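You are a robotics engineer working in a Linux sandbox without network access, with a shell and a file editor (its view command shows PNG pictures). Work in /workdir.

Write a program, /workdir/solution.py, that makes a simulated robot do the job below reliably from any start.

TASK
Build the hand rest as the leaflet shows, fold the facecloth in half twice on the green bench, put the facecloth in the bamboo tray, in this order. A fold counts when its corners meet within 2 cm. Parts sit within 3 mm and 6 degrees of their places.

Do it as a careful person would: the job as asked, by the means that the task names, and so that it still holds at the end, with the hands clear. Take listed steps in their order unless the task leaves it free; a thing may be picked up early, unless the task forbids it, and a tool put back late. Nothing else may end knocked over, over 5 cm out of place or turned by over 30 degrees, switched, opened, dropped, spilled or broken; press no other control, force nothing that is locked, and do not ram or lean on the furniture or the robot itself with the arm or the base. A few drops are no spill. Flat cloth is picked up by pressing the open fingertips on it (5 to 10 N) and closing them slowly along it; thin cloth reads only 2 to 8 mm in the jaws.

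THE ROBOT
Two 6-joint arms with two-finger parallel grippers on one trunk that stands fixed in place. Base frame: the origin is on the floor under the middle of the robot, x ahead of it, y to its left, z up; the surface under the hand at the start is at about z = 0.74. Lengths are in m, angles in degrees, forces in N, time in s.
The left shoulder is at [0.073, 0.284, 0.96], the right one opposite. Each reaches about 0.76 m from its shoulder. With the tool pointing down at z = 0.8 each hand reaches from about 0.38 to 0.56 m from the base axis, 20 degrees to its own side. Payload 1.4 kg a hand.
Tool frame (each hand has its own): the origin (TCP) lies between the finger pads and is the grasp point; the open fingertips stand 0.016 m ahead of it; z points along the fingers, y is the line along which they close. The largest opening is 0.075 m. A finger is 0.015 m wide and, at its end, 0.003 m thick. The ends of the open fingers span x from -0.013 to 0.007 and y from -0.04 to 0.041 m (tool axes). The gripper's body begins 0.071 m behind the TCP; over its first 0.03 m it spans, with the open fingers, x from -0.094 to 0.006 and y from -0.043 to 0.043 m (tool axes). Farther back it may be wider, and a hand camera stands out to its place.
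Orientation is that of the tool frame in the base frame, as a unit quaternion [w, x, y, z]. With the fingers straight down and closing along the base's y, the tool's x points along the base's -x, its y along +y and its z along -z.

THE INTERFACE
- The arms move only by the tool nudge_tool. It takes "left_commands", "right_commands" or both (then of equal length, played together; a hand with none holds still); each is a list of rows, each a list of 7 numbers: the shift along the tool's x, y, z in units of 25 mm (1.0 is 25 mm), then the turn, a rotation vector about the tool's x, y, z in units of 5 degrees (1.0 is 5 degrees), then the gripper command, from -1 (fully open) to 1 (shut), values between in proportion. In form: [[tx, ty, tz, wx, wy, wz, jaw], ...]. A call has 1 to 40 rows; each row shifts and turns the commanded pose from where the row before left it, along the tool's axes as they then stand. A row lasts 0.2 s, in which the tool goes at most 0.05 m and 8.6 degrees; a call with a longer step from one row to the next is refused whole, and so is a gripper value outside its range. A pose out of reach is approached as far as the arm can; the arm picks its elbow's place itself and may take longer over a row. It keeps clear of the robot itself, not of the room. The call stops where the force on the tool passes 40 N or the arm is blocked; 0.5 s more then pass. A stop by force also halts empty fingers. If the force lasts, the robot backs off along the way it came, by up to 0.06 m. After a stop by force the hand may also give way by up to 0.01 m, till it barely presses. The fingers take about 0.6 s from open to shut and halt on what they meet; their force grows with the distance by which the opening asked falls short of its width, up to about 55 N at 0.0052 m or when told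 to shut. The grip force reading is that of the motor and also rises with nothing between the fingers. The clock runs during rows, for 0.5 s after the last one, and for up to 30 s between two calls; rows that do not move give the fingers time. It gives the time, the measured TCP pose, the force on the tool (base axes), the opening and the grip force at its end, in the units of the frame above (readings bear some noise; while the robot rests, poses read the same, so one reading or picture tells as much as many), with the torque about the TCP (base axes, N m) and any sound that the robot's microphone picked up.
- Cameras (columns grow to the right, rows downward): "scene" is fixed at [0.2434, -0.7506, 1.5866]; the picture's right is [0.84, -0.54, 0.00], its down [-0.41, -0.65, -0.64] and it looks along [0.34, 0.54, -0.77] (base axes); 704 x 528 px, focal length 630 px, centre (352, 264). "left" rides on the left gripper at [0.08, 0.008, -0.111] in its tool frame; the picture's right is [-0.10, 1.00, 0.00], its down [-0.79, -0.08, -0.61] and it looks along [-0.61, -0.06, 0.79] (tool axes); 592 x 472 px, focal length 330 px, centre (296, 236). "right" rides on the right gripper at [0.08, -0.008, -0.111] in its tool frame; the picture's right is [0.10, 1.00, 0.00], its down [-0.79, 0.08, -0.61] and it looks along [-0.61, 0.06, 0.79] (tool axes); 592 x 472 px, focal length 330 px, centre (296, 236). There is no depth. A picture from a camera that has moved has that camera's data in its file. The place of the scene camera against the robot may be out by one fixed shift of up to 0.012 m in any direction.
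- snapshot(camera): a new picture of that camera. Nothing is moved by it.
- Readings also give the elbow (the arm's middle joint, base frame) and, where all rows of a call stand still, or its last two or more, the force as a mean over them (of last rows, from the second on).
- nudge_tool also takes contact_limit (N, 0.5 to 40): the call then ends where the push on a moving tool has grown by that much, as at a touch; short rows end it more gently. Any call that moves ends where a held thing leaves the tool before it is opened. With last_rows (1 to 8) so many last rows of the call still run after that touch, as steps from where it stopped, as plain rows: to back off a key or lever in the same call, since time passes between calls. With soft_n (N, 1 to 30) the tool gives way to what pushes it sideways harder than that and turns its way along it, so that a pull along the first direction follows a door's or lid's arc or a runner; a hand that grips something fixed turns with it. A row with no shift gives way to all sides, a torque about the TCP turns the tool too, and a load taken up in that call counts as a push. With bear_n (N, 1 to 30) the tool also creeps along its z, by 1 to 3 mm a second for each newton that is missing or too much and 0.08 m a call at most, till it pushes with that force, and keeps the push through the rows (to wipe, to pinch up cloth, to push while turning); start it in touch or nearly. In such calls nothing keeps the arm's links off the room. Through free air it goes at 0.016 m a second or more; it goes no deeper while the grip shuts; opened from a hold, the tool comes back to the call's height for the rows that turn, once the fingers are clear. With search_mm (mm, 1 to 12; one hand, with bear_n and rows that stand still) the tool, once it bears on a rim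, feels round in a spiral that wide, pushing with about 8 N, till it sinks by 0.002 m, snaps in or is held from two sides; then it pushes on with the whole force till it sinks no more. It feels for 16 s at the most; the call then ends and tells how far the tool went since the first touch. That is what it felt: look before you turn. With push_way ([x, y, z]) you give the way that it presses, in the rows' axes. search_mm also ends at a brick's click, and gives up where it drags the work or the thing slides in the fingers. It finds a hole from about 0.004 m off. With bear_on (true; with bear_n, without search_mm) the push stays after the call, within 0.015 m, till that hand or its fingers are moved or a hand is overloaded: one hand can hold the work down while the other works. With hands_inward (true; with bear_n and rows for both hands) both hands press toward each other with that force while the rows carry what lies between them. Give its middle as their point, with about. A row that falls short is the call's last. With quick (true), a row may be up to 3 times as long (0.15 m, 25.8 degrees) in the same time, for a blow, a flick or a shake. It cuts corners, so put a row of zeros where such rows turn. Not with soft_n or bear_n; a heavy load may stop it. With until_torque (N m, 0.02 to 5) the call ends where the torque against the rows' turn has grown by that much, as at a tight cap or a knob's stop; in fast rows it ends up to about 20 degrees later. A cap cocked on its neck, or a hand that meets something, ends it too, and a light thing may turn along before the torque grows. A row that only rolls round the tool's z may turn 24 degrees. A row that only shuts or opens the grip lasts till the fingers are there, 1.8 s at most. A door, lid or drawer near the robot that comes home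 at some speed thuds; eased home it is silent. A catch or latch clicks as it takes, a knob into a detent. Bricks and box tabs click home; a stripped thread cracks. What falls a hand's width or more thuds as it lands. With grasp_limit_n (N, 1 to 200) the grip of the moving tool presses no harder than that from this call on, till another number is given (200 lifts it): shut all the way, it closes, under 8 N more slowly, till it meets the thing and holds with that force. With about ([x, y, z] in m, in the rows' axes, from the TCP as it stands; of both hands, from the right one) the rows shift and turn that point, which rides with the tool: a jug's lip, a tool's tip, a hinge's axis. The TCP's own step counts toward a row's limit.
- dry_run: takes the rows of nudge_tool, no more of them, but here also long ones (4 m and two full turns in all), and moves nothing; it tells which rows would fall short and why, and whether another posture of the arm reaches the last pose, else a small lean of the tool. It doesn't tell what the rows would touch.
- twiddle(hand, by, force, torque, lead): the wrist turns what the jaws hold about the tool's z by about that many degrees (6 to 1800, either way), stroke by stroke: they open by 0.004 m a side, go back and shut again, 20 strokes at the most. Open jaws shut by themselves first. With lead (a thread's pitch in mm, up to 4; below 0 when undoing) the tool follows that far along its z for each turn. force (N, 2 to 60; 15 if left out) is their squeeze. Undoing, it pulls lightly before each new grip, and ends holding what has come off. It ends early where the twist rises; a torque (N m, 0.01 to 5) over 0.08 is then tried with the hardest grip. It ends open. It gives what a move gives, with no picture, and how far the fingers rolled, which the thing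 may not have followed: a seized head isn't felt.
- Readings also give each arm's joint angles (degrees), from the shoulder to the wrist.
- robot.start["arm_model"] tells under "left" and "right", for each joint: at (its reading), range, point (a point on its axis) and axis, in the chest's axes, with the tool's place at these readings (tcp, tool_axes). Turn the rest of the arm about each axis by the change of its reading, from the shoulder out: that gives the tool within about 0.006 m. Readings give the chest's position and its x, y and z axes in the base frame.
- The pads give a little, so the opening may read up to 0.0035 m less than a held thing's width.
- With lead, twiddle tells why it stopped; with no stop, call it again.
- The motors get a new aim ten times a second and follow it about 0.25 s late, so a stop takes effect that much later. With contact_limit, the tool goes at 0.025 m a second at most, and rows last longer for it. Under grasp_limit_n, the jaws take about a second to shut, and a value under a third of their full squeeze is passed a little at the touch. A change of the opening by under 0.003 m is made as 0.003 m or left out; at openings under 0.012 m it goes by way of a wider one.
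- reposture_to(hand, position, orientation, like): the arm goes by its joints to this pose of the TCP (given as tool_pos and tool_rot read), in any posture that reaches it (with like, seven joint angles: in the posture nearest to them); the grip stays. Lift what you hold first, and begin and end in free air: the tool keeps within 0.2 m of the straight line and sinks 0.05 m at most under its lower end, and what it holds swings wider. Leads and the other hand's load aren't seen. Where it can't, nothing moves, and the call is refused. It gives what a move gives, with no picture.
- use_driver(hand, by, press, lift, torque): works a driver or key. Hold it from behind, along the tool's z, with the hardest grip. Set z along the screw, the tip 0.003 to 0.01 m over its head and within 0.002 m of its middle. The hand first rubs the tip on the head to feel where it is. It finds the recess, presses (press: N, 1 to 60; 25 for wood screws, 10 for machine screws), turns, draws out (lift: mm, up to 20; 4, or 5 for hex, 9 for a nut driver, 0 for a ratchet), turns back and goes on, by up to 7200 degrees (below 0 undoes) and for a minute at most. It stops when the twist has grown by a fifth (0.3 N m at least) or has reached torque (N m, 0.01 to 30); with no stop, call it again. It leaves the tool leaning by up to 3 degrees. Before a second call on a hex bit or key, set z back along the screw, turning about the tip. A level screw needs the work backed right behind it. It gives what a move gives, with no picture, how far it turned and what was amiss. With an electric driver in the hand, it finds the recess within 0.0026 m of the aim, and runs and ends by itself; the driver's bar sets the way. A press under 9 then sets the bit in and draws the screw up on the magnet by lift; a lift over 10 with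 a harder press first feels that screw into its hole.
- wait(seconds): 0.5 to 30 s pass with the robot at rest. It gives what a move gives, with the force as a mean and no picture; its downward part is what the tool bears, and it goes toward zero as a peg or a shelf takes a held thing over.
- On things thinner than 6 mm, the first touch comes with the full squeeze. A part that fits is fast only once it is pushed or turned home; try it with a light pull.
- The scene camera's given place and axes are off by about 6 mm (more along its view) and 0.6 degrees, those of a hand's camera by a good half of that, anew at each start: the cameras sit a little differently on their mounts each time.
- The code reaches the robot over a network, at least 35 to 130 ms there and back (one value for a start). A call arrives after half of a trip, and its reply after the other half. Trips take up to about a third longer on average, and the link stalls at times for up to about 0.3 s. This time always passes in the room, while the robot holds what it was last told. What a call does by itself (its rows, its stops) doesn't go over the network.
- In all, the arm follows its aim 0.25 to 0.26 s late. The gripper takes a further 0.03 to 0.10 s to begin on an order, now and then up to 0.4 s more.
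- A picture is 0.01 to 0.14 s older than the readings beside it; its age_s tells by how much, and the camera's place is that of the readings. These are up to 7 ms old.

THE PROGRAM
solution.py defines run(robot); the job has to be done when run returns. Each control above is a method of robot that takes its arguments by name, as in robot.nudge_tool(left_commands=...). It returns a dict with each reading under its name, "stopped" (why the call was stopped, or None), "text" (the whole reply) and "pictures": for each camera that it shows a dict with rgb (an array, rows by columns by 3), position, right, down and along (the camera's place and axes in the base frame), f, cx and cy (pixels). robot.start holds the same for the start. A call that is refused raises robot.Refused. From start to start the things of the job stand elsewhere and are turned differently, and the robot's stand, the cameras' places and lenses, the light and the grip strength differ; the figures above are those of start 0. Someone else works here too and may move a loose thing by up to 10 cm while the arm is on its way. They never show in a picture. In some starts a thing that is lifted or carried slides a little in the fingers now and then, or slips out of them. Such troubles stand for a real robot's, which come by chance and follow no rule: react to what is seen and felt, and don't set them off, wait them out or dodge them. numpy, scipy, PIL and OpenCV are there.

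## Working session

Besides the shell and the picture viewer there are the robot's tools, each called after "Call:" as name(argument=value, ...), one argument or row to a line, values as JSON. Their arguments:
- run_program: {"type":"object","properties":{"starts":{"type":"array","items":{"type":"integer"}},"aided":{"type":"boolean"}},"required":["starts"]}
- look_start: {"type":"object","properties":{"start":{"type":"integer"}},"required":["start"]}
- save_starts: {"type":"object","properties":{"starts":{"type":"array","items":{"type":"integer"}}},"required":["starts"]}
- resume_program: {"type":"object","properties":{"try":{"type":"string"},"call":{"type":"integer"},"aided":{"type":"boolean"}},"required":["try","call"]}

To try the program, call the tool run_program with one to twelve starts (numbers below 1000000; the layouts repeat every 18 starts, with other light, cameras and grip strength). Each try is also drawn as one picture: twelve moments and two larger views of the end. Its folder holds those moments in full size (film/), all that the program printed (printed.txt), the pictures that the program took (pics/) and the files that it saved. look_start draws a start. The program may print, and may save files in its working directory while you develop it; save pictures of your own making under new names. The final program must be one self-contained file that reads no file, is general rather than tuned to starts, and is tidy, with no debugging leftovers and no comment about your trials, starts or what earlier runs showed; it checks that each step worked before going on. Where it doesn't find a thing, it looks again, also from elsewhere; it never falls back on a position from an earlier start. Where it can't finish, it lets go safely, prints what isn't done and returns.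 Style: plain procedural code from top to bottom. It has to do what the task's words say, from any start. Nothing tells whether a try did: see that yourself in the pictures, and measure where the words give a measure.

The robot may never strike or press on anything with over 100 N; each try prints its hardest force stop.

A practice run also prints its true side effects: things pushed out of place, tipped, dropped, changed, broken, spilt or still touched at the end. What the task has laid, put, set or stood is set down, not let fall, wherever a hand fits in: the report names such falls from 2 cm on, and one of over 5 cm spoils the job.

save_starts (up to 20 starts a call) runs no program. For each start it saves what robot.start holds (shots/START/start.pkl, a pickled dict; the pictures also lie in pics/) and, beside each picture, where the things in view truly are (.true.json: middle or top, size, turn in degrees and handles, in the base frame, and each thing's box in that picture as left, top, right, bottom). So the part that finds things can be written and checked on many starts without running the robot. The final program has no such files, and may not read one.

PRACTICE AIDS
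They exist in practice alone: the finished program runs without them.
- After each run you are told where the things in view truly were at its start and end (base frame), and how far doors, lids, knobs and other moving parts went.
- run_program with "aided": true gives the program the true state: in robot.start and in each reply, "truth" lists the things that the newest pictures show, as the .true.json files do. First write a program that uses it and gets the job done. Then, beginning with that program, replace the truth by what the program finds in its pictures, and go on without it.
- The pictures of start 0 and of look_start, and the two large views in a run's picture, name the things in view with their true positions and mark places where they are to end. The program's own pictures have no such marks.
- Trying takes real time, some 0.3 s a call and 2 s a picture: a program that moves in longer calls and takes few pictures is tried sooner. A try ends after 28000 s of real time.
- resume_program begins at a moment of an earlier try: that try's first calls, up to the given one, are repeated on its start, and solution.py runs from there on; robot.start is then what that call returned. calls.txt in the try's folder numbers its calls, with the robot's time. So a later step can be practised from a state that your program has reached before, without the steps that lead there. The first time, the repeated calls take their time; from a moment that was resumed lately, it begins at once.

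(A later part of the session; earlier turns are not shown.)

```bash
cd /workdir && cat src/i_handle.py | head -300
```

```text
# ---------------------------------------------------------------- handling the cloth

SIDE = 0.298
STIFFNESS = np.array([80.0, 80.0, 80.0, 10.0, 10.0, 10.0])
QUARTERS = np.array([[-1, -1, 0], [1, -1, 0], [1, 1, 0], [-1, 1, 0]]) / 2
INSET = 0.022
# For one, two and four layers: the fingers' opening, the inner one's depth beyond the usual, the tool's tilt,
# the share of the opening by which the hand goes inward while it closes, and the least opening that shows a hold.
GRIPS = {1: dict(width=0.04, deeper=-0.003, tilt=7, draw=0.3, least=0.001, above=0.0),
         2: dict(width=0.046, deeper=0.006, tilt=12, draw=0.45, least=0.0029, above=0.0),
         4: dict(width=0.06, deeper=0.016, tilt=17, draw=0.45, least=0.0055, above=0.0)}
# For the top layer alone.
SKIM, LAYER = dict(width=0.04, deeper=0.008, tilt=0, draw=0.3, least=0.001), 0.005
# How far on and how high a corner goes while the cloth that hangs from it is laid out.
TRAIL = ((-0.02, 0.385), (0.05, 0.35), (0.11, 0.305), (0.19, 0.225), (0.26, 0.135), (0.35, 0.02))
SIDES = dict(left=(1, 3), right=(-1, 0))
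# The way each tool faces when it peels a corner, so that its wrist can then turn the corner over.
FACING = dict(left=way(0), right=way(90))


def tips(T):
    return apply(T, [0, 0, TIP])


def leaning(hand, p, heading, pitch=0.0, roll=0.0):
    """The fingertips at p, the tool leaning outward as little as the arm needs."""
    outward = heading_of(p - S["arm"][hand]["base"])
    upright = down_pose(p, outward + np.clip(wrap(heading - outward), -105, 105), pitch, roll)[:3, :3]
    best = (-np.inf, None)
    for lean in [*range(0, 61, 2), *range(-2, -21, -2)]:
        R = turn(way(outward - 90), lean) @ upright
        T = frame(R, p - TIP * R[:, 2])
        best = min(best, (slack(hand, T), T), key=lambda option: -option[0])
        if best[0] >= 6:
            break
    return best[1]


def bother(hand, p, *attitude):
    """Cost of having the fingertips at p: a tool that has to lean (at the bench it may not), little reach or little room left."""
    T = leaning(hand, p, *attitude) if p[2] > BENCH_Z else down_pose(p, *attitude) @ frame(np.eye(3), -TIP * UP)
    lean = np.degrees(np.linalg.norm(offset(T, down_pose(p, *attitude))[3:]))
    lacks = 0.035 - gap_to(apply(T, OPEN_GRIPPER), *rest_box()), 0.014 - room_for(shifted(T, 0.017 * UP), 0.046)
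    return lean ** 2 / 30 + 10 * max(0, 6 + 2 * (p[2] <= BENCH_Z) - slack(hand, T)) + 3000 * np.maximum(lacks, 0).sum()


def strain(hand, points):
    """How awkward it is for a hand to have its fingertips at these places."""
    r, z = np.linalg.norm((np.asarray(points) - S["arm"][hand]["base"])[..., :2], axis=-1), np.asarray(points)[..., 2] - BENCH_Z
    lean = np.maximum(r - 0.47 + 2 * z * z, 0) * 215 * (1 - z)
    return lean ** 2 / 30 + 3000 * np.maximum(0.26 - r, 0) + 3000 * np.maximum(0.23 - np.asarray(points)[..., 0], 0)


def beyond(points, T, size):
    """How far these places lie outside the footprint of a box."""
    return (np.abs(apply(inverse(T), points)[..., :2]) - np.array(size[:2]) / 2).max(-1)


def crowding(points):
    """Cost of cloth at these places (the last but one axis) for lying off the free bench or near other things."""
    at = cells(points)
    inside = sample(cv2.distanceTransform(S["free"], cv2.DIST_L2, 3) * MAP_STEP, at, nearest=True)
    lacks = [0.025 - inside, 0.035 - sample(S["distance"], at), 0.035 - beyond(points, tray(), TRAY_SIZE),
             0.08 - beyond(points, seat_pose(BRIDGE), SIZE["bridge"])]
    return 5000 * np.maximum(lacks, 0).max(-1).sum(0) + 60 * (inside == 0).sum(-1)


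def squares():
    """Corners of many places for the spread cloth (near right, far right, far left, near left) and the cost of each."""
    xs, ys, yaws = (a.ravel() for a in np.meshgrid(np.arange(0.3, 0.56, 0.01), np.arange(-0.2, 0.5, 0.01), np.arange(-45, 6, 5)))
    turns = Rotation.from_rotvec(np.outer(np.radians(yaws), UP)).as_matrix()
    corners = np.einsum("nij,kj->nki", turns, SIDE * QUARTERS) + np.column_stack([xs, ys, 0 * xs + CLOTH_Z])[:, None]
    cost = crowding(np.concatenate([corners + s * (np.roll(corners, 1, 1) - corners) for s in (0, 0.25, 0.5, 0.75)], 1))
    cost += 2000 * np.maximum(0.26 - corners[:, :, 0], 0).sum(1) + 2 * strain("right", corners[:, 0]) + 2 * np.maximum(yaws, 0)
    return corners, cost + strain("right", corners[:, :2]).sum(1) + strain("left", corners[:, 2:]).sum(1)


def four_corners(cloth):
    """The outline's outermost points along the two crossed lines on which it is longest, counterclockwise."""
    reach = cloth["outline"] @ np.array([way(heading) for heading in range(0, 360, 2)]).T
    first = reach.max(0).reshape(4, -1).sum(0).argmax()
    return cloth["outline"][reach.argmax(0)[first::45]]


def room_for(T, width):
    """How far the gripper at T keeps from the bench and all that stands on it."""
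    at = apply(T, gripper_points(width))
    return min(clearance(at, obstacles()), (sample(S["distance"], cells(at)) + 0.2 * (at[:, 2] - BENCH_Z)).min() - 0.025)


def plan_pinch(hand, corner, inward, swing, leeway=10, grip=GRIPS[1], beside=None, toward=None):
    """Cost and pose of the best way to set one fingertip on the cloth's corner and the other, lower one outside it on the bench.
    swing: degrees between the way inward and that of the closing; beside: the other hand's pose; toward: a side for the tool to face."""
    spot = corner + (0.026 + 0.005 * abs(swing) / 45) * inward + grip["deeper"] * way(heading_of(inward) + swing)
    tilt, plans = np.radians(grip["tilt"]), []
    for off in (d for d in range(-leeway, leeway + 1, 10) if abs(swing + d) < 56):
        closing = heading_of(inward) + swing + off
        p = np.array([*spot[:2], BENCH_Z + grip["above"]]) + grip["width"] / 2 * (np.sin(tilt) * UP - np.cos(tilt) * way(closing))
        for heading in (closing + 90, closing - 90):
            for pitch in range(-25, 41, 5) if toward is None or way(heading) @ toward > 0 else ():
                R = turn(way(closing - 90), grip["tilt"]) @ down_pose(p, heading, pitch)[:3, :3]
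                T = frame(R, p - TIP * R[:, 2])
                reach = min(slack(hand, T), slack(hand, shifted(T, 0.06 * UP)) + 3)
                plans.append((off * off / 60 + abs(pitch) + 15 * max(0, 8 - reach) + 0.03 * abs(joints(hand, T)[0][5]), T))
    best = (np.inf, None)
    for cost, T in sorted(plans, key=lambda plan: plan[0]):
        if cost < best[0]:
            room = room_for(shifted(T, 0.017 * UP), grip["width"] + 0.01)
            if beside is not None:
                room = min(room, *[apart({hand: shifted(T, lift * UP), other(hand): beside}) + 0.002 for lift in (0, 0.03, 0.07)])
            best = min(best, (cost + 1e4 * max(0, 0.012 - room), T), key=lambda plan: plan[0])
    return best


def apart(poses):
    """The gap between the two arms."""
    clouds = []
    for hand, T in poses.items():
        links, axes = joint_axes(hand, T)
        parts = ((apply(T, gripper_points(0.045)), 0.01), (walk(links[2:5], 0.03)[0], 0.05), (walk(links[1:3], 0.03)[0], 0.07),
                 (links[4] - np.outer([0.025, 0.05], axes[4]), 0.06))
        clouds.append(np.vstack([np.column_stack([points, np.full(len(points), radius)]) for points, radius in parts]))
    a, b = clouds
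    return (np.linalg.norm(a[:, None, :3] - b[:, :3], axis=2) - a[:, None, 3] - b[:, 3]).min()


def hover(hand, T):
    """Go above a pinch and look."""
    above = leaning(hand, tips(T) + 0.07 * UP, heading_of(-T[:3, 0]))
    travel(hand, shifted(T, 0.07 * UP) if slack(hand, shifted(T, 0.07 * UP)) > 0 else above, width=MAX_OPENING, speed=0.25)
    return look(hand)


def outermost(view, p, inward, reach=0.05, margin=0.0):
    """The cloth's outermost point near p in this picture; None if the cloth does not end there, or within margin of what is hidden."""
    cloth = cloth_in(chart(view))
    if not cloth:
        return None
    off = cloth["outline"] - p
    best = cloth["outline"][(off @ inward + 0.25 * np.linalg.norm(off, axis=1) + 9 * (np.linalg.norm(off, axis=1) > reach)).argmin()]
    cut_off = (np.linalg.norm(cloth["hidden"] - best, axis=1) < margin).any()
    return best if np.linalg.norm(best - p) < reach - 0.005 and not cut_off else None


def pressing(hand, force):
    """The command under which the soft arm presses this much harder with its fingertips, without sliding."""
    points, axes = joint_axes(hand, pose(hand))
    torques = (np.cross(tips(pose(hand)) - points, -force * UP) * axes).sum(1)
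    return bent(hand, S["aim"][hand], torques / STIFFNESS)


def push(hand):
    return S["now"][hand + "_contact_force"][2]


def touch(hand, T):
    """Come down on T till the fingertips bear lightly; gives the command under which they would just not, or None if they do not get there."""
    for height in (0.025, 0.012, 0.010):
        if height > 0.01 or np.linalg.norm((tips(here(hand)) - tips(T))[:2]) > 0.002:
            correct(hand, shifted(T, height * UP))
    if np.linalg.norm(tips(here(hand)) - tips(T)) > 0.03:
        return None
    free, sag = push(hand), inverse(pose(hand)) @ S["aim"][hand]
    for step in ((tips(here(hand)) - tips(T))[2] + 0.002, 0.005, 0.005, 0.006, 0.006, 0.006):
        before = pose(hand)[2, 3]
        move(hand, shifted(S["aim"][hand], -step * UP), speed=0.04)
        if push(hand) > max(free, 0) + 1.5 and before - pose(hand)[2, 3] < step - 0.0025:
            break
    return pose(hand) @ sag


def pinch(hand, T, inward, grip, force):
    """Press the open fingertips on the cloth, close them slowly and lift a little; True if the cloth is held.
    Meanwhile the hand goes inward and sinks, so that the outer finger slides along the bench."""
    closing, width = T[:3, 1] * np.sign(T[:3, 1] @ inward), grip["width"]
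    slide = width * (grip["draw"] * closing * [1, 1, 0] - 0.3 * closing[2] * UP)
    S["jaw"][hand] = width
    unloaded = touch(hand, T)
    if unloaded is None:
        return False
    log('  touched', hand, mm(tips(here(hand)) - tips(T)), round(push(hand), 1))  #dev
    S.setdefault('touch', {})[hand] = (here(hand), grip, force, S['truth'], inward)  #dev
    light, touched, lacking = S["aim"][hand], pose(hand), force - push(hand)
    if lacking > 0:
        move(hand, pressing(hand, max(lacking, 1.5)), speed=0.04)
    elif lacking < -2:
        light = blend(unloaded, light, force / push(hand))
        move(hand, light, speed=0.04)
    stages = np.linspace(0, 1, 8)[1:]
    play({hand: [shifted(S["aim"][hand], s * slide) for s in stages]}, {hand: width * (1 - stages)})
    set_jaws(hand, 0.0)
    log('  shut', hand, mm(tips(here(hand)) - tips(T)), S['now'][hand + '_contact_force'], opening(hand))  #dev
    if opening(hand) < 0.003 and grip["tilt"] < 11 and not grip["above"]:
        feel_bench(hand, BENCH_Z + 0.001)
    eased = shifted(light, pose(hand)[:3, 3] - touched[:3, 3])
    move(hand, eased, shifted(eased, 0.01 * UP), speed=0.05)
    return opening(hand) > grip["least"]


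def holds_cloth(hand):
    return opening(hand) > 0.001


def escape(hand, path):
    """How far each of these commands has to give way, aside or upward, to keep the gripper off the hand rest, and which way."""
    clouds, (B, size) = [apply(true_pose(hand, T), gripper_points(0.05)) for T in path], rest_box()
    tip = apply(inverse(B), tips(path[np.argmin([gap_to(cloud, B, size) for cloud in clouds])]))
    aside = B[:3, :3] @ unit((tip - np.clip(tip, -np.array(size) / 2, np.array(size) / 2)) * [1, 1, 0])
    return min((([next((d for d in np.arange(0, 0.15, 0.003) if gap_to(cloud + d * v, B, size) > 0.014), 0.15) for cloud in clouds], v)
                for v in (aside, UP)), key=lambda option: max(option[0]))


def glide(legs, speed, widths=None):
    """Move the hands through their commanded poses, giving way wherever a gripper would come near the hand rest."""
    paths = route(legs, speed)
    for hand, path in paths.items():
        needs, away = escape(hand, path)
        if max(needs): log('  STEERED', hand, mm([max(needs), needs[-1]]), away.round(1))  #dev
        rows = np.arange(len(path))
        shifts = np.minimum((needs - 0.008 * np.abs(rows - rows[:, None])).max(1), 0.008 * (rows + 1))
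        paths[hand] = [shifted(T, d * away) for T, d in zip(path, shifts)]
    return play(paths, widths and {hand: np.linspace(*widths[hand], len(path)) for hand, path in paths.items()})


def let_go(hands, onward=(0, 0, 0), sweep_by=0.015, width=0.04):
    """Open the fingers and lift them off the cloth; onward: the way in which the held edge is to fall."""
    if not hands:
        return
    aims = {hand: true_pose(hand, S["aim"][hand]) for hand in hands}
    aside = {hand: T[:3, 1] * np.sign(T[:3, 1] @ onward) for hand, T in aims.items()}

    def moved(hand, more=0.0):
        shift = width / 2 * aside[hand] * [1, 1, np.sign(aside[hand][2])] + more
        return reading_for(hand, within_reach(hand, shifted(aims[hand], shift)))
    glide({hand: [moved(hand)] for hand in hands}, 0.04, {hand: np.maximum([0.012, width], S["jaw"][hand]) for hand in hands})
    cshow('opened')  #dev
    glide({hand: [moved(hand, sweep_by * np.array(onward) + z * UP) for z in (0.02, 0.065)] for hand in hands}, 0.07)
    for hand in hands:
        rise(hand, aims[hand][2, 3] + 0.04 - here(hand)[2, 3])


def make_room(poses):
    """The commands for these poses, with two tools tilted away from each other about their fingertips as far as the arms need."""
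    commands = {hand: reading_for(hand, T) for hand, T in poses.items()}
    for tilt in range(3, 25, 3):
        if len(poses) < 2 or apart(commands) > 0.006:
            break
        for hand, T in poses.items():
            R = turn(np.cross(UP, tips(poses["left"]) - tips(poses["right"])), SIDES[hand][0] * tilt)
            tilted = frame(R, tips(T) - R @ tips(T)) @ T
            if slack(hand, tilted) > 2:
                commands[hand] = reading_for(hand, tilted)
    if tilt > 3: log('  room', tilt - 3, round(1000 * apart(commands)))  #dev
    return commands


def stand(hand, p, *attitude):
    """The pose for a stop on the way, moved off the hand rest if need be."""
    T = leaning(hand, p, *attitude)
    (need,), away = escape(hand, [reading_for(hand, T)])
    if need: log('  MOVED', hand, mm([need]), away.round(1))  #dev
    return leaning(hand, p + need * away, *attitude) if need else T


def carry(paths, speed=0.1):
    """Take the fingertips of each hand through its places, each with the tool's attitude; True if all went well.
    A place that an arm does not reach is left out."""
    stages = [make_room({hand: stand(hand, *stop) for hand, stop in zip(paths, stops)}) for stops in zip(*paths.values())]
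    while stages:
        reply = glide({hand: [stage[hand] for stage in stages] for hand in paths}, speed)
        gaps = [sum(np.linalg.norm(tips(stage[hand]) - tips(pose(hand))) for hand in paths) for stage in stages]
        stages = stages[np.argmin(gaps) + 1:] if reply["short"] and all(map(holds_cloth, paths)) else []
    arrived = all(np.linalg.norm(tips(here(hand)) - path[-1][0]) < 0.04 for hand, path in paths.items())
    return arrived and not reply["stopped"] and all(map(holds_cloth, paths))


def set_down(hands):
    """Lower what is held to the bench, drawing it away from the bench's near edge, and let it go."""
    for _ in range(2):
        places = {hand: tips(here(hand)) for hand in hands}
        height = max([p[2] - CLOTH_Z for hand, p in places.items() if holds_cloth(hand)], default=0)
        if height > 0.03:
            ahead = np.clip(0.5 - max(p[0] for p in places.values()), 0, 0.8 * height)
            carry({hand: [(np.array([p[0] + s * ahead, p[1], CLOTH_Z + z]), facing(hand)) for s, z in ((0.4, 0.8 * height), (1, 0.02))]
                   for hand, p in places.items()})
    let_go(hands)


def facing(hand):
    """The heading of a hand's tool, were it stood upright."""
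    R = here(hand)[:3, :3]
    return heading_of(-Rotation.align_vectors([-UP], [R[:, 2]])[0].as_matrix() @ R[:, 0])


def target_for(corners, inertia=1500):
    """The square to spread the cloth on, as a place for each of its corners; inertia weighs the way there."""
    places, cost = squares()
    ways = np.array([((places - np.roll(corners, -k, 0)) ** 2).sum((1, 2)) for k in range(4)])
```

```bash
cd /workdir && sed -n 301,563p src/i_handle.py
```

```text
    total = cost + inertia * ways.min(0)
    for _ in range(12):
        best = total.argmin()
        if plan_pair(places[best])[0] < 50:
            break
        total += 15 * (np.linalg.norm(places - places[best], axis=2).max(1) < 0.035)
    log('target', places[best].mean(0)[:2], 'cost', round(cost[best]), 'of', round(cost.min()))  #dev
    return np.roll(places[best], ways[:, best].argmin(), 0)


def seize(hand, corner, inward, swings, leeway=10, grip=GRIPS[1], beside=None, toward=None):
    """Find a corner of the cloth from above and pinch it, trying each swing in turn.
    Gives by how much this hand saw it off the given place, or None if it holds nothing."""
    off = np.zeros(3)
    for swing, (force, steeper) in zip(swings, ((7, 0), (9, 3), (9, -2))):
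        tried = dict(grip, tilt=grip["tilt"] + steeper)

        def plan():
            return plan_pinch(hand, corner + off, inward, swing, leeway, tried, None if beside is None else shifted(beside, off), toward)
        cost, T = plan()
        seen = outermost(hover(hand, T), corner + off, inward) if cost < 200 else None
        log('  seize', hand, round(cost), None if seen is None else mm(seen - corner)[:2])  #dev
        if seen is None:
            break
        T, off = shifted(T, seen - corner - off), seen - corner
        if room_for(shifted(T, 0.017 * UP), grip["width"]) < 0.008 or slack(hand, T) < 3:
            cost, T = plan()
            log('  replanned', round(cost))  #dev
        if cost < 130:
            if pinch(hand, T, way(heading_of(inward) + swing), tried, force):
                return off
            let_go([hand], -inward, 0.0)
    return None


def stroke(hand, start, end, layers=1):
    """Fingertip places and headings along a straight stroke over the bench."""
    points = [(start + s * (end - start)) * [1, 1, 0] + (BENCH_Z + LAYER * layers - 0.002) * UP for s in np.linspace(0, 1, 5)]
    return [(p, heading_of(p - S["arm"][hand]["base"])) for p in points]


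def stroke_cost(hand, start, end):
    return sum(bother(hand, *stop) for stop in stroke(hand, start, end)[::2])


def pull(hand, start, end, layers=1):
    """Set the shut fingertips on the cloth and slide it along the bench."""
    park(other(hand))
    poses = [leaning(hand, *stop) for stop in stroke(hand, start, end, layers)]
    travel(hand, leaning(hand, tips(poses[0]) + 0.07 * UP, heading_of(-poses[0][:3, 0])), width=0.0, speed=0.25)
    if touch(hand, poses[0]) is not None:
        press = (S["aim"][hand] - reading_for(hand, poses[0]))[2, 3] - 0.002
        glide({hand: [shifted(reading_for(hand, T), press * UP) for T in poses]}, 0.07)
        log('  pulled', hand, mm(press * UP)[2], mm(tips(here(hand)) - end), S['now'][hand + '_contact_force'])  #dev
    rise(hand, 0.05)


def spot_on(cloth, corner, margin=0.018):
    """The place nearest to a corner that lies well on the cloth."""
    spots = places(np.argwhere(cv2.erode(cloth["mask"], disc(margin)))[:, ::-1])
    return spots[np.linalg.norm(spots - corner, axis=1).argmin()] if len(spots) else cloth["middle"]


def dragged(cloth, start, shift):
    """How the cloth moves as a whole when it is drawn along at one place."""
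    T = np.eye(4)
    for _ in range(5):
        p, arm = apply(T, start), T[:3, :3] @ (start - cloth["middle"])
        R = turn(UP, np.degrees(np.cross(arm, shift / 5)[2] / (arm @ arm + cloth["area"] / 6)))
        T = frame(R, p + shift / 5 - R @ p) @ T
    return T


def shove(cloth, fault, layers=1):
    """Draw the cloth along by its leading edge so that fault, a cost of the way it moves, gets least; gives where it then lies."""
    plans, rim = [], cloth["outline"][::len(cloth["outline"]) // 16]
    for outward in range(0, 360, 30):
        start = spot_on(cloth, cloth["middle"] + 0.3 * way(outward), 0.018 + 0.004 * layers)
        for shift in (length * way(outward + swing) for length in (0.04, 0.08, 0.13) for swing in (-75, -50, -25, 0, 25, 50, 75)):
            T = dragged(cloth, start, shift)
            plans.append((fault(T) + 100 * np.linalg.norm(shift), T, start, start + shift))
    best = (np.inf,)
    for cost, T, start, end in sorted(plans, key=lambda plan: plan[0])[:60]:
        cost += crowding(apply(T, rim)) / 2 if cost < best[0] else 0
        for hand in HANDS if cost < best[0] else ():
            best = min(best, (cost + stroke_cost(hand, start, end) / 8, T, hand, start, end), key=lambda plan: plan[0])
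    log('shove', round(fault(np.eye(4))), '->', round(fault(best[1])), round(best[0]), best[2], best[3][:2].round(2), best[4][:2].round(2))  #dev
    pull(*best[2:], layers)
    return apply(best[1], cloth["middle"])


def axes_of(corners):
    """The directions ahead and to the left along the sides of a four-cornered piece."""
    ahead, left = corners[1] + corners[2] - corners[0] - corners[3], corners[2] + corners[3] - corners[0] - corners[1]
    ahead = unit(unit(ahead) + np.cross(unit(left), UP))
    return ahead, np.cross(UP, ahead)


def in_order(corners, ahead=-20):
    """The corners as near right, far right, far left and near left."""
    return max((np.roll(corners, k, 0) for k in range(4)), key=lambda c: axes_of(c)[0] @ way(ahead))


def plan_pair(corners):
    """Cost of pinching the two near corners from the front, and the right hand's pose for it."""
    ahead, left = axes_of(corners)
    guess = leaning("right", corners[0] + INSET * left, heading_of(left), 20)
    first, T = plan_pinch("left", corners[3], unit(ahead - left), 45, beside=guess, toward=left)
    second, T = plan_pinch("right", corners[0], unit(ahead + left), -45, beside=T)
    log('pair', round(first), round(second), 'yaw', round(heading_of(ahead)))  #dev
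    return first + second, T


def seize_pair(corners, swings, beside, **options):
    """Pinch both near corners; gives by how much each hand saw its own off its place, or None with both hands empty.
    beside: where the second hand is going to be; options: how each hand is to pinch, in the order of the hands."""
    ahead, left = axes_of(corners)
    offs = {}
    park(list(options)[1])
    for hand in options:
        side, near = SIDES[hand]
        off = seize(hand, corners[near], unit(ahead - side * left), side * np.array(swings), beside=beside, **options[hand])
        if off is None:
            return let_go(list(offs), -ahead, 0.0)
        offs[hand], beside = off, shifted(here(hand), -off)
    return offs


def twist(hand, inward, goal):
    """The turn of a hand that brings the finger that stood inward on the cloth to the side of goal."""
    closing = here(hand)[:3, 1]
    return wrap(heading_of(goal) - heading_of(closing * np.sign(closing @ inward)))


def lay_out(square, width, twists, offs):
    """Lift the cloth by the two held corners till it hangs free, and lay it out on the square."""
    ahead, left = axes_of(square)
    rise, lay = {}, {}
    for hand, (side, _) in SIDES.items():
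        start, heading, middle = tips(here(hand)), facing(hand), square.mean(0) + side * width / 2 * left + offs.get(hand, 0) / 2
        outward = heading_of(middle - S["arm"][hand]["base"])
        turned = np.clip(wrap(heading - outward) + twists[hand], -110, 110) - wrap(heading - outward)
        pitch = -10 * side * way(heading + turned) @ left
        top = middle - 0.185 * ahead + 0.305 * UP
        rise[hand] = [(start + (top - start) * [s ** 2, s ** 2, s], heading + s * turned, pitch) for s in np.linspace(0, 1, 7)[1:]]
        lay[hand] = [(middle + s * ahead + z * UP, heading + turned, pitch)
                     for s, z in ((-0.165, 0.28), (-0.115, 0.255), (-0.07, 0.225), (-0.01, 0.165), (0.045, 0.105), (0.1, 0.045), (0.135, 0.008))]
        log('  turn', hand, round(heading), round(turned))  #dev
    if carry(rise, 0.12) or any(map(holds_cloth, HANDS)) and tips(here("left"))[2] > CLOTH_Z + 0.15:
        cshow('hung')  #dev
        if carry(lay, 0.1):
            return let_go(HANDS, ahead)
    set_down(HANDS)


def hang_and_lay(corners):
    """Pinch the cloth's near corners and lay it out anew; gives where it then lies."""
    (ahead, left), square = axes_of(corners), in_order(target_for(corners, 0))
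    options = {hand: {} for hand in HANDS}
    dev_grips(options, left)  #dev
    offs = seize_pair(corners, (45, 0, -45), plan_pair(corners)[1], **options)
    if not offs:
        return corners.mean(0)
    cshow('gripped')  #dev
    width = min(np.linalg.norm(corners[0] - corners[3]) + 0.01, SIDE) - 2 * INSET - 0.004
    lay_out(square, width, {hand: twist(hand, ahead - side * left, axes_of(square)[0]) for hand, (side, _) in SIDES.items()}, offs)
    return square.mean(0)


def is_flat(cloth, corners):
    """Whether the cloth is spread, with both of its near corners free."""
    size, near = np.sqrt(cloth["area"]), corners[[0, 3]]
    log('shape', mm(np.linalg.norm(corners - np.roll(corners, 1, 0), axis=1)[:3]), mm(np.linalg.norm(near - cloth["middle"], axis=1)), 'area', round(size * 1000))  #dev
    return size > SIDE - 0.009 and np.linalg.norm(near[0] - near[1]) > size - 0.012 and np.linalg.norm(near - cloth["middle"], axis=1).min() > 0.2


def stretch(cloth, corners):
    """Draw the corner that most needs it outward; gives where the cloth then lies."""
    goals, plans = target_for(corners), []
    for corner, goal, weight in zip(corners, goals, (1, 0.3, 0.3, 1)):
        inward, start = unit(cloth["middle"] - corner), spot_on(cloth, corner)
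        need = weight * ((corner - goal) @ inward + 0.5 * np.linalg.norm(goal - corner))
        for hand in HANDS:
            cost = stroke_cost(hand, start, start + goal - corner) / 8000 + 0.01 * (hand != nearest_hand(cloth["middle"]))
            plans.append((cost - need, hand, start, start + goal - corner))
    log('pull', [round(1000 * p[0]) for p in plans], *[np.round(x[:2], 2) for x in min(plans, key=lambda plan: plan[0])[2:]])  #dev
    pull(*min(plans, key=lambda plan: plan[0])[1:])
    return (cloth["middle"] + goals.mean(0)) / 2


def present(cloth, corners):
    """Move the cloth as a whole so that a long side of it lies where both hands can take it; gives where it then lies."""
    square, sides = in_order(target_for(corners, 0)), []
    goal, along = (square[0] + square[3]) / 2 + 0.02 * axes_of(square)[0], heading_of(square[0] - square[3])
    for turned in (np.roll(corners, k, 0) for k in range(4)):
        middle, side = (turned[0] + turned[3]) / 2, turned[0] - turned[3]
        there = (turned - middle) @ turn(UP, along - heading_of(side)).T + goal
        sides.append((min(plan_pair(there)[0], 200) - 1000 * min(np.linalg.norm(side), 0.26), middle, side))

    def fault(T):
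        return min(cost + 700 * np.linalg.norm(apply(T, middle) - goal) + abs(wrap(heading_of(T[:3, :3] @ side) - along)) for cost, middle, side in sides)
    return shove(cloth, fault)


def peel(hand, corner, inward, layers, beside=None):
    """Pinch only the top layer at a corner of the folded cloth; True if something is held."""
    grip = dict(SKIM, above=LAYER * layers) if layers > 1 else GRIPS[1]
    held = seize(hand, corner, inward, (0, 0, 0), 40, grip, beside, FACING[hand]) is not None
    log('PEEL', hand, layers, 0, held, opening(hand)); cshow('peeled')  #dev
    return held


def shake_out(hand, cloth):
    """Hang the cloth by the top layer of a corner, so that it falls open, and lay it out; gives where it then lies."""
    corners = in_order(four_corners(cloth))
    corner = corners[SIDES[hand][1]]
    park(other(hand))
    log('SHAKE')  #dev
    if not peel(hand, corner, unit(cloth["middle"] - corner), 2):
        return cloth["middle"]
    square = in_order(target_for(corners, 0))
    start, near = tips(here(hand)), square[SIDES[hand][1]]
    onward = unit(square.mean(0) - near)
    path = [start + [0, 0, 0.1], (start + near) / 2 + 0.3 * UP] + [near + s * onward + z * UP for s, z in TRAIL]
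    if carry({hand: [(p, facing(hand)) for p in path]}, 0.13):
        let_go([hand], onward)
    else:
        set_down([hand])
    return square.mean(0)


def reopen(cloth, layers):
    """Take the two uppermost corners of the strip or the packet, one in each hand, and lay the cloth out; gives where it then lies."""
    corners = box_of(cloth)
    (ahead, left), square = axes_of(corners), in_order(target_for(corners, 0))
    corner, face, aside = (corners[0], 1, 0.2 * left) if layers == 2 else (corners[1], -1, 0.14 * left - 0.11 * ahead)
    inward = unit(left + face * ahead)
    park("right")
    log('REOPEN', layers)  #dev
    if not peel("left", corner, inward, layers):
        return cloth["middle"]
    start, twists = tips(here("left")), dict(left=twist("left", inward, left) + 90 * face)
    path = [(start + s * aside + z * UP, facing("left")) for s, z in ((0.05, 0.04), (0.4, 0.09), (1, 0.08))]
    if carry({"left": path}) and peel("right", corner, inward, layers - 1, here("left")):
        lay_out(square, SIDE - 2 * INSET - 0.015, dict(twists, right=twist("right", inward, face * ahead)), {})
        return square.mean(0)
    set_down(["left"])
    return cloth["middle"]


def fetch(cloth, hands, grip):
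    """Slide the packet till these hands reach the corner where it is open; gives the cloth."""
    for _ in range(2):
        corners = box_of(cloth)
        inward = unit(cloth["middle"] - corners[1])

        def cost(shift):
            return max(plan_pinch(hand, corners[1] + shift, inward, 0, 30, grip, None, FACING[hand])[0] for hand in hands) + 300 * np.linalg.norm(shift)
        if cost(np.zeros(3)) < 90:
            break
        goals = corners + min((np.array([x, y, 0]) for x in (-0.05, -0.1) for y in (-0.08, -0.04, 0, 0.04)), key=cost)
        cloth = survey(shove(cloth, lambda T: 2000 * np.linalg.norm(apply(T, corners) - goals, axis=1).mean(), 4))
    return cloth
```

```bash
cd /workdir && cat src/h_cloth.py src/j_stow.py src/k_job.py
```

```text
# ---------------------------------------------------------------- seeing the cloth and the free bench

CLOTH_Z = BENCH_Z + 0.004
MAP_LOW, MAP_HIGH, MAP_STEP = np.array([-0.05, -0.55]), np.array([0.95, 0.95]), 0.0025
UNSEEN, OTHER, GREEN, PINK = range(4)


def colours(view):
    """Each pixel's class: the bench's green, the cloth's pink or something else."""
    red, yellow, _ = np.moveaxis(tints(view["smooth"]), -1, 0)
    full = view["smooth"] > 258
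    green = (red < -0.05) & (yellow - red > np.where(full[..., 1], 0.05, 0.21))
    pink = (red > 0.14) & (red - 1.6 * yellow > 0.14) | full[..., 0] & (red > 0.035) & (yellow < -0.02)
    classes = np.select([pink, green], [PINK, GREEN], OTHER).astype(np.uint8)
    paint_boxes(classes, view, part_boxes(), OTHER)
    return classes * view["free"]


def chart(view, z=CLOTH_Z):
    """The picture's classes laid out on the bench."""
    _, pixels, seen = top_view(view, z, MAP_LOW, MAP_HIGH, MAP_STEP)
    return sample(colours(view), pixels, nearest=True) * seen


def scene_chart():
    """A chart by the fixed camera, of which only the bench and the cloth count, since the arms hide much from it."""
    classes = chart(view_of(S["robot"].snapshot(camera="scene")["pictures"]["scene"]))
    return classes * (classes > OTHER)


def cells(points):
    """The chart's column and row for places on the bench."""
    return ((np.asarray(points)[..., :2] - MAP_LOW) / MAP_STEP)[..., ::-1]


def places(columns_rows, z=CLOTH_Z):
    xy = MAP_LOW + MAP_STEP * np.asarray(columns_rows, float)[..., ::-1]
    return np.concatenate([xy, np.full_like(xy[..., :1], z)], -1)


def disc(radius):
    return cv2.getStructuringElement(cv2.MORPH_ELLIPSE, (2 * int(round(radius / MAP_STEP)) + 1,) * 2)


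def cloth_in(classes):
    """The cloth in a chart: its cells, outline, area and middle, and the places where it runs out of sight."""
    pink = cv2.morphologyEx((classes == PINK).astype(np.uint8), cv2.MORPH_CLOSE, disc(0.0025))
    contours = cv2.findContours(pink, cv2.RETR_EXTERNAL, cv2.CHAIN_APPROX_NONE)[0]
    contour = max(contours, key=cv2.contourArea, default=None)
    if contour is None or cv2.contourArea(contour) * MAP_STEP ** 2 < 0.003:
        return None
    mask = cv2.drawContours(np.zeros_like(pink), [contour], 0, 1, -1)
    outline = places(contour[:, 0])
    hidden = sample(cv2.dilate((classes == UNSEEN).astype(np.uint8), disc(0.005)), contour[:, 0], nearest=True) > 0
    return dict(mask=mask, outline=outline, area=mask.sum() * MAP_STEP ** 2, hidden=outline[hidden], plain=~hidden,
                middle=places(np.argwhere(mask).mean(0)[::-1]))


def lookout(hand, target, avoid=None):
    """A high pose from which the camera sees the bench round target as steeply and as freely as may be."""
    base, options = S["arm"][hand]["base"], []
    for swing in range(-90, 91, 30):
        for pitch in range(-30, 31, 10):
            for roll in range(-30, 31, 10):
                R = down_pose([0, 0, 0], heading_of(target - base) + swing, pitch, roll)
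                ray = apply(R @ S["mount"][hand], unit([0, -0.27, 1])) - (R @ S["mount"][hand])[:3, 3]
                for distance in (0.55, 0.48):
                    T = shifted(R, target - distance * ray - (R @ S["mount"][hand])[:3, 3])
                    cost = np.degrees(np.arccos(-ray[2])) + 150 * (0.55 - distance) + 0.05 * abs(swing)
                    cost += 20 * max(0, 6 - slack(hand, T)) + 500 * max(0, 0.2 - T[0, 3])
                    if avoid is not None:
                        cost += max(0, 60 - np.degrees(np.linalg.norm(offset(avoid, T)[3:])))
                    options.append((cost, T))
    return min(options, key=lambda option: option[0])[1]


def meet_tray(hand):
    """Calibrate the second hand on the tray, as far as it gets a good view of it."""
    for T in (vantage(hand, tray()[:3, 3], 0.40), lookout(hand, tray()[:3, 3]), vantage(hand, tray()[:3, 3], 0.46, 25)):
        travel(hand, T, width=MAX_OPENING, speed=0.25)
        view = look(hand)
        fit = see_tray(view, part_boxes(), need=0.8, tries=80)
        log('meet', hand, round(fit['share'], 2), fit['count'])  #dev
        note_bench(chart(view))
        if fit["good"]:
            return note_bamboo(view)


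def nearest_hand(p):
    return min(HANDS, key=lambda hand: np.linalg.norm(p - S["arm"][hand]["base"]))


def survey(target=None):
    """Look from above, and elsewhere if need be, till the whole cloth is seen; gives the cloth."""
    spots = [np.array([x, y, CLOTH_Z]) for x, y in ((0.45, 0.2), (0.3, 0.55), (0.45, -0.15), (0.6, 0.45), (0.3, -0.5))]
    classes, T, cloth, hand, asked = None, None, None, None, False
    for k in range(7):
        if target is None:
            guess = None if asked else cloth_in(scene_chart())
            target, classes, asked = guess["middle"] if guess else spots[k % len(spots)], None, True
        if classes is None and (hand is None or hand != nearest_hand(target)):
            hand = nearest_hand(target)
            park(other(hand))
        T = lookout(hand, target, T)
        travel(hand, T, width=MAX_OPENING, speed=0.25)
        view = look(hand)
        see_tray(view, part_boxes(), need=0.8)
        new = chart(view)
        note_bench(new)
        if np.median(view["rgb"].max(2)[view["free"] > 0]) > 240:
            note_bench(scene_chart())
        cloth = cloth_in(new)
        classes = new if classes is None or (cloth and not len(cloth["hidden"])) else np.where(classes == UNSEEN, new, classes)
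        cloth = cloth_in(classes)
        log('  survey', hand, cloth and (round(float(cloth['area']), 4), len(cloth['hidden']), cloth['middle'][:2]))  #dev
        if cloth and len(cloth["hidden"]) < 4:
            break
        target = cloth and (cloth["middle"] + cloth["hidden"].mean(0)) / 2
    if not cloth:
        raise Unfinished("the facecloth was not found")
    S["cloth"] = cloth
    return cloth


def note_bench(classes):
    """Add a chart to what is known of the bench, and find what stands on it besides the tray."""
    S["bench"] = np.maximum(S["bench"], np.minimum(classes, GREEN))
    free = cv2.morphologyEx((S["bench"] == GREEN).astype(np.uint8), cv2.MORPH_CLOSE, disc(0.008))
    S["free"] = cv2.morphologyEx(free, cv2.MORPH_OPEN, disc(0.012))
    rest = np.zeros_like(free)
    if S["free"].any():
        cv2.fillConvexPoly(rest, cv2.convexHull(cv2.findNonZero(S["free"])), 1)
    S["free"] = cv2.morphologyEx(S["free"] | rest & (S["bench"] == UNSEEN), cv2.MORPH_CLOSE, disc(0.008))
    corners = apply(tray(), ring(np.add(TRAY_SIZE[:2], 0.09), 0.02, 0)[0])
    cv2.fillConvexPoly(rest, np.round(cells(corners)).astype(np.int32), 0)
    rest[:int(cells([0.3, 0])[1])] = 0
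    rest = cv2.morphologyEx(rest * (S["bench"] == OTHER) * (1 - free), cv2.MORPH_OPEN, disc(0.015))
    S["distance"] = cv2.distanceTransform(1 - rest, cv2.DIST_L2, 3) * MAP_STEP


def border(cloth, F, heading, first, last):
    """The straight border of the cloth toward a heading in the frame F, between two places along it:
    how far out it passes F's origin and by how many degrees it is turned; None if too little of it is seen."""
    outline = apply(inverse(F @ frame(turn(UP, heading), 0)), cloth["outline"])
    slices = [np.flatnonzero(np.abs(outline[:, 1] - y) < 0.002) for y in np.arange(first, last, 0.005)]
    edge = np.array([outline[k] for k in (ks[outline[ks, 0].argmax()] for ks in slices if len(ks)) if cloth["plain"][k]])
    if len(edge) < 6:
        return None
    slope, out = theilslopes(edge[:, 0], edge[:, 1], method="joint")[:2]
    return out, -np.degrees(np.arctan(slope))


# ---------------------------------------------------------------- the folded cloth into the tray

STOW_PATH = ((-0.125, 0.24), (-0.125, 0.2), (-0.1, 0.165), (-0.06, 0.13), (-0.015, 0.09), (0.035, 0.048), (0.07, 0.018))


def well():
    return tray() @ frame(np.eye(3), [*WELL_MIDDLE, WELL_FLOOR])


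def plan_stow(hand, behind):
    """The diagonal of the well along which the hanging cloth is best laid, and the stops on the way.
    behind: degrees from the tool's heading to where the cloth lay."""
    plans = []
    for diagonal in range(45, 360, 90):
        onward = way(heading_of(well()[:3, 0]) + diagonal)
        heading = heading_of(-onward) - behind
        for tip in (0, 12, 24):
            stops = [(well()[:3, 3] + s * onward + z * UP, heading, 0, -np.sign(behind) * tip) for s, z in STOW_PATH]
            poses = [leaning(hand, *stop) for stop in stops[1::2] + stops[-1:]]
            flaps = np.array([p + s * np.cross(UP, onward) - 0.07 * UP for p, *_ in stops[:4] for s in (-0.09, -0.05, 0.05, 0.09)])
            cost = 0.3 * tip + 1500 * max(0, 0.015 - gap_to(flaps, *rest_box()))
            cost += 15 * max(0, 5 - min(slack(hand, T) for T in poses)) + np.degrees(np.arccos(min(1, -poses[-1][2, 2]))) / 2
            cost += 3 * max(0, *[abs(wrap(heading - heading_of(stop[0] - S["arm"][hand]["base"]))) - 105 for stop in stops])
            poses.append(shifted(poses[-1], 0.02 * onward))
            cost += 3000 * max(0, 0.018 - min(gap_to(apply(T, gripper_points(0.05)), *rest_box()) for T in poses))
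            plans.append((cost, onward, stops))
    log('  stow', [round(p[0]) for p in plans])  #dev
    return min(plans, key=lambda plan: plan[0])[1:]


def stow(hand, cloth):
    """Pinch all four layers where the cloth's corners meet, lift it, take it over and lay it out in the well;
    gives where it then lies."""
    corners = box_of(cloth)
    ahead, left = axes_of(corners)
    inward = unit(left - ahead)
    if seize(hand, corners[1], inward, (0, 0), 30, GRIPS[4]) is None:
        return cloth["middle"]
    cshow('pinched'); snap('right', 'held')  #dev
    onward, stops = plan_stow(hand, wrap(heading_of(inward) - facing(hand)))
    start, end, base = tips(here(hand)), stops[0][0], S["arm"][hand]["base"]
    top = start + 0.06 * inward
    top = top - max(0, np.linalg.norm((top - base)[:2]) - 0.48) * unit((top - base) * [1, 1, 0]) + 0.225 * UP
    over_rest = beyond(np.linspace(top, end, 20), *rest_box()).min() < 0.07
    twists = wrap(facing(hand) - heading_of(top - base)), wrap(stops[0][1] - heading_of(end - base))
    path = [(start + (top - start) * s, facing(hand)) for s in (0.25, 0.5, 0.75, 1.0)]
    for s in np.linspace(0, 1, 7):
        p = top + s * (end - top)
        p[2] = BENCH_Z + 0.32 if over_rest else p[2]
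        path.append((p, heading_of(p - base) + twists[0] + s * (twists[1] - twists[0]), 0, s * stops[0][3]))
    carry({hand: path}, 0.1)
    log('  lifted', opening(hand), over_rest); cshow('hang')  #dev
    carry({hand: stops}, 0.07)
    log('  laid', opening(hand), mm(tips(here(hand)) - stops[-1][0])); cshow('laid'); snap('right', 'held')  #dev
    let_go([hand], onward, 0.0, 0.05)
    return well()[:3, 3]


# ---------------------------------------------------------------- the job

# For the strip and the packet: the bounds of its length along the open side, of its width at the far end,
# and of the notches that a corner out of place leaves at the near and the far end of the open side.
BOUNDS = {1: np.array([[0.303, 0.3175], [0.143, 0.152], [0, 0.0155], [0, 0.012]]),
          2: np.array([[0.1565, 0.166], [0.15, 0.165], [0, 0.016], [0, 0.012]])}


def outline_error(cloth, folds):
    """By how much the outline departs from that of a cloth whose corners meet."""
    corners = box_of(cloth)
    x, y, _ = apply(inverse(frame(turn(UP, heading_of(axes_of(corners)[0])), corners[0])), cloth["outline"]).T

    def span(along, across, first):
        slices = [along[np.abs(across - at) < 0.002] for at in first + np.arange(0, 0.031, 0.0025)]
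        return np.mean([np.ptp(part) if len(part) else 0.0 for part in slices])
    sizes = np.array([span(x, y, 0.018), span(y, x, x.max() - 0.055), *np.linalg.norm(cloth["outline"] - corners[:2, None], axis=2).min(1)])
    low, high = BOUNDS[folds].T
    log('FIT', folds, mm(sizes[:3]), mm(sizes[3:]), mm([x.max(), y.max()]))  #dev
    return max(*(low - sizes), *(sizes - high), x.max() - high[0] - 0.007, y.max() - high[1] - 0.006)


def in_well(cloth):
    return beyond(cloth["outline"], well(), WELL_SIZE).max() < 0.012


def flatten(cloth):
    """Spread the cloth till it is ready to be folded: draw its corners out while that helps, then hang it and lay it out.
    One that will not spread is shaken out by a corner."""
    pulls, before = 0, 0.0
    for step in range(1, 31):
        cshow('state')  #dev
        corners = in_order(four_corners(cloth))
        flat, handy, growing = is_flat(cloth, corners), plan_pair(corners)[0] < 80, cloth["area"] > 1.03 * before
        before, pulls = cloth["area"], pulls + 1 + (not growing)
        if S.get('cycles') and S['now']['t'] > S['until']: break  #dev
        if flat and S.get('cycles'): flat = False  #dev
        if flat and handy:
            return cloth
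        if step % 11 == 0 and cloth["area"] < 0.8 * SIDE ** 2:
            where, pulls, before = shake_out(HANDS[step % 2], cloth), 0, 0.0
        elif handy and np.linalg.norm(corners[0] - corners[3]) > np.clip(0.28 - 0.02 * pulls, 0.12, 0.21):
            where, pulls, before = hang_and_lay(corners), 0, 0.0
        elif growing and cloth["area"] < 0.9 * SIDE ** 2:
            where = stretch(cloth, corners)
        else:
            where = present(cloth, corners)
        cloth = survey(where)
    raise Unfinished("the facecloth would not lie flat")


def fold_twice(cloth):
    """Fold the cloth and check each fold; one whose corners do not meet is opened and made anew."""
    for attempt in range(8):
        leeway = 0.001 * attempt
        if S['now']['t'] > S.get('until', 1e9): break  #dev
        cloth = survey(first_fold(flatten(cloth)))
        cshow('folded')  #dev
        for _ in range(3):
            if S.get('trial') and attempt == 1 and S['skims']: break  #dev
            if outline_error(cloth, 1) < leeway + 0.006 * bool(S.get('trial')):
                cloth = survey(second_fold(cloth))
                cshow('folded')  #dev
        if outline_error(cloth, 2) < leeway and not S.get('trial'):
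            return cloth
        for _ in range(3):
            if S['now']['t'] > S.get('until', 1e9) + 60: break  #dev
            if cloth["area"] < 0.38 * SIDE ** 2:
                cloth = survey(reopen(fetch(cloth, HANDS, dict(SKIM, above=4 * LAYER)), 4))
            elif outline_error(cloth, 1) < 0.03:
                cloth = survey(reopen(cloth, 2))
            else:
                break
            cshow('undone')  #dev
    raise Unfinished("the folds did not come out right")


def put_in_tray(hand, cloth):
    for _ in range(4):
        cloth = fetch(cloth, [hand], GRIPS[4])
        park(other(hand))
        overview(hand)
        cloth = survey(stow(hand, cloth))
        cshow('stowed'); log('OUT', mm([beyond(cloth["outline"], well(), WELL_SIZE).max()]))  #dev
        if outline_error(cloth, 2) > 0.03:
            raise Unfinished("the facecloth fell open")
        if in_well(cloth):
            return
    raise Unfinished("the facecloth does not lie in the well")


def clear_hands():
    """Set down whatever is held and take both hands out of the way."""
    set_down([hand for hand in HANDS if S["jaw"][hand] == 0 and 0.001 < opening(hand) < 0.015])
    for hand in HANDS:
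        if S["jaw"][hand] == 0 and opening(hand) > 0.015:
            move(hand, shifted(S["aim"][hand], (BENCH_Z - tips(here(hand))[2]) * UP), speed=0.025, contact_limit=6)
            set_jaws(hand, min(opening(hand) + 0.014, MAX_OPENING), 3)
            rise(hand, 0.06)
        park(hand)


def run(robot):
    begin(robot)
    dev_begin(robot)  #dev
    start_filter(robot.start)
    S.update(loose=[], glimpsed=[], mistaken=[], built={}, bamboo={}, bench=0, cloth=None)
    dev_group()  #dev
    to_do = ["build the hand rest", "fold the facecloth twice", "put the facecloth in the tray"]
    try:
        view = find_tray(robot.start)
        hand = view["hand"]
        note_parts(view)
        note_bench(chart(view))
        if S.get('skip'): park(hand); meet_tray(other(hand)); fold_twice(survey()); return  #dev
        build_hand_rest(hand)
        to_do.pop(0)
        park(hand)
        meet_tray(other(hand))
        cloth = fold_twice(survey())
        to_do.pop(0)
        put_in_tray(hand, cloth)
        to_do.pop(0)
    except (Unfinished, robot.Refused) as reason:
        print("Not done: %s (%s)." % (", ".join(to_do), reason))
        log('FAILED', reason)  #dev
    except Exception:  #dev
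        import traceback; log('FAILED', traceback.format_exc()[-700:])  #dev
    clear_hands()
    cshow('end')  #dev
```

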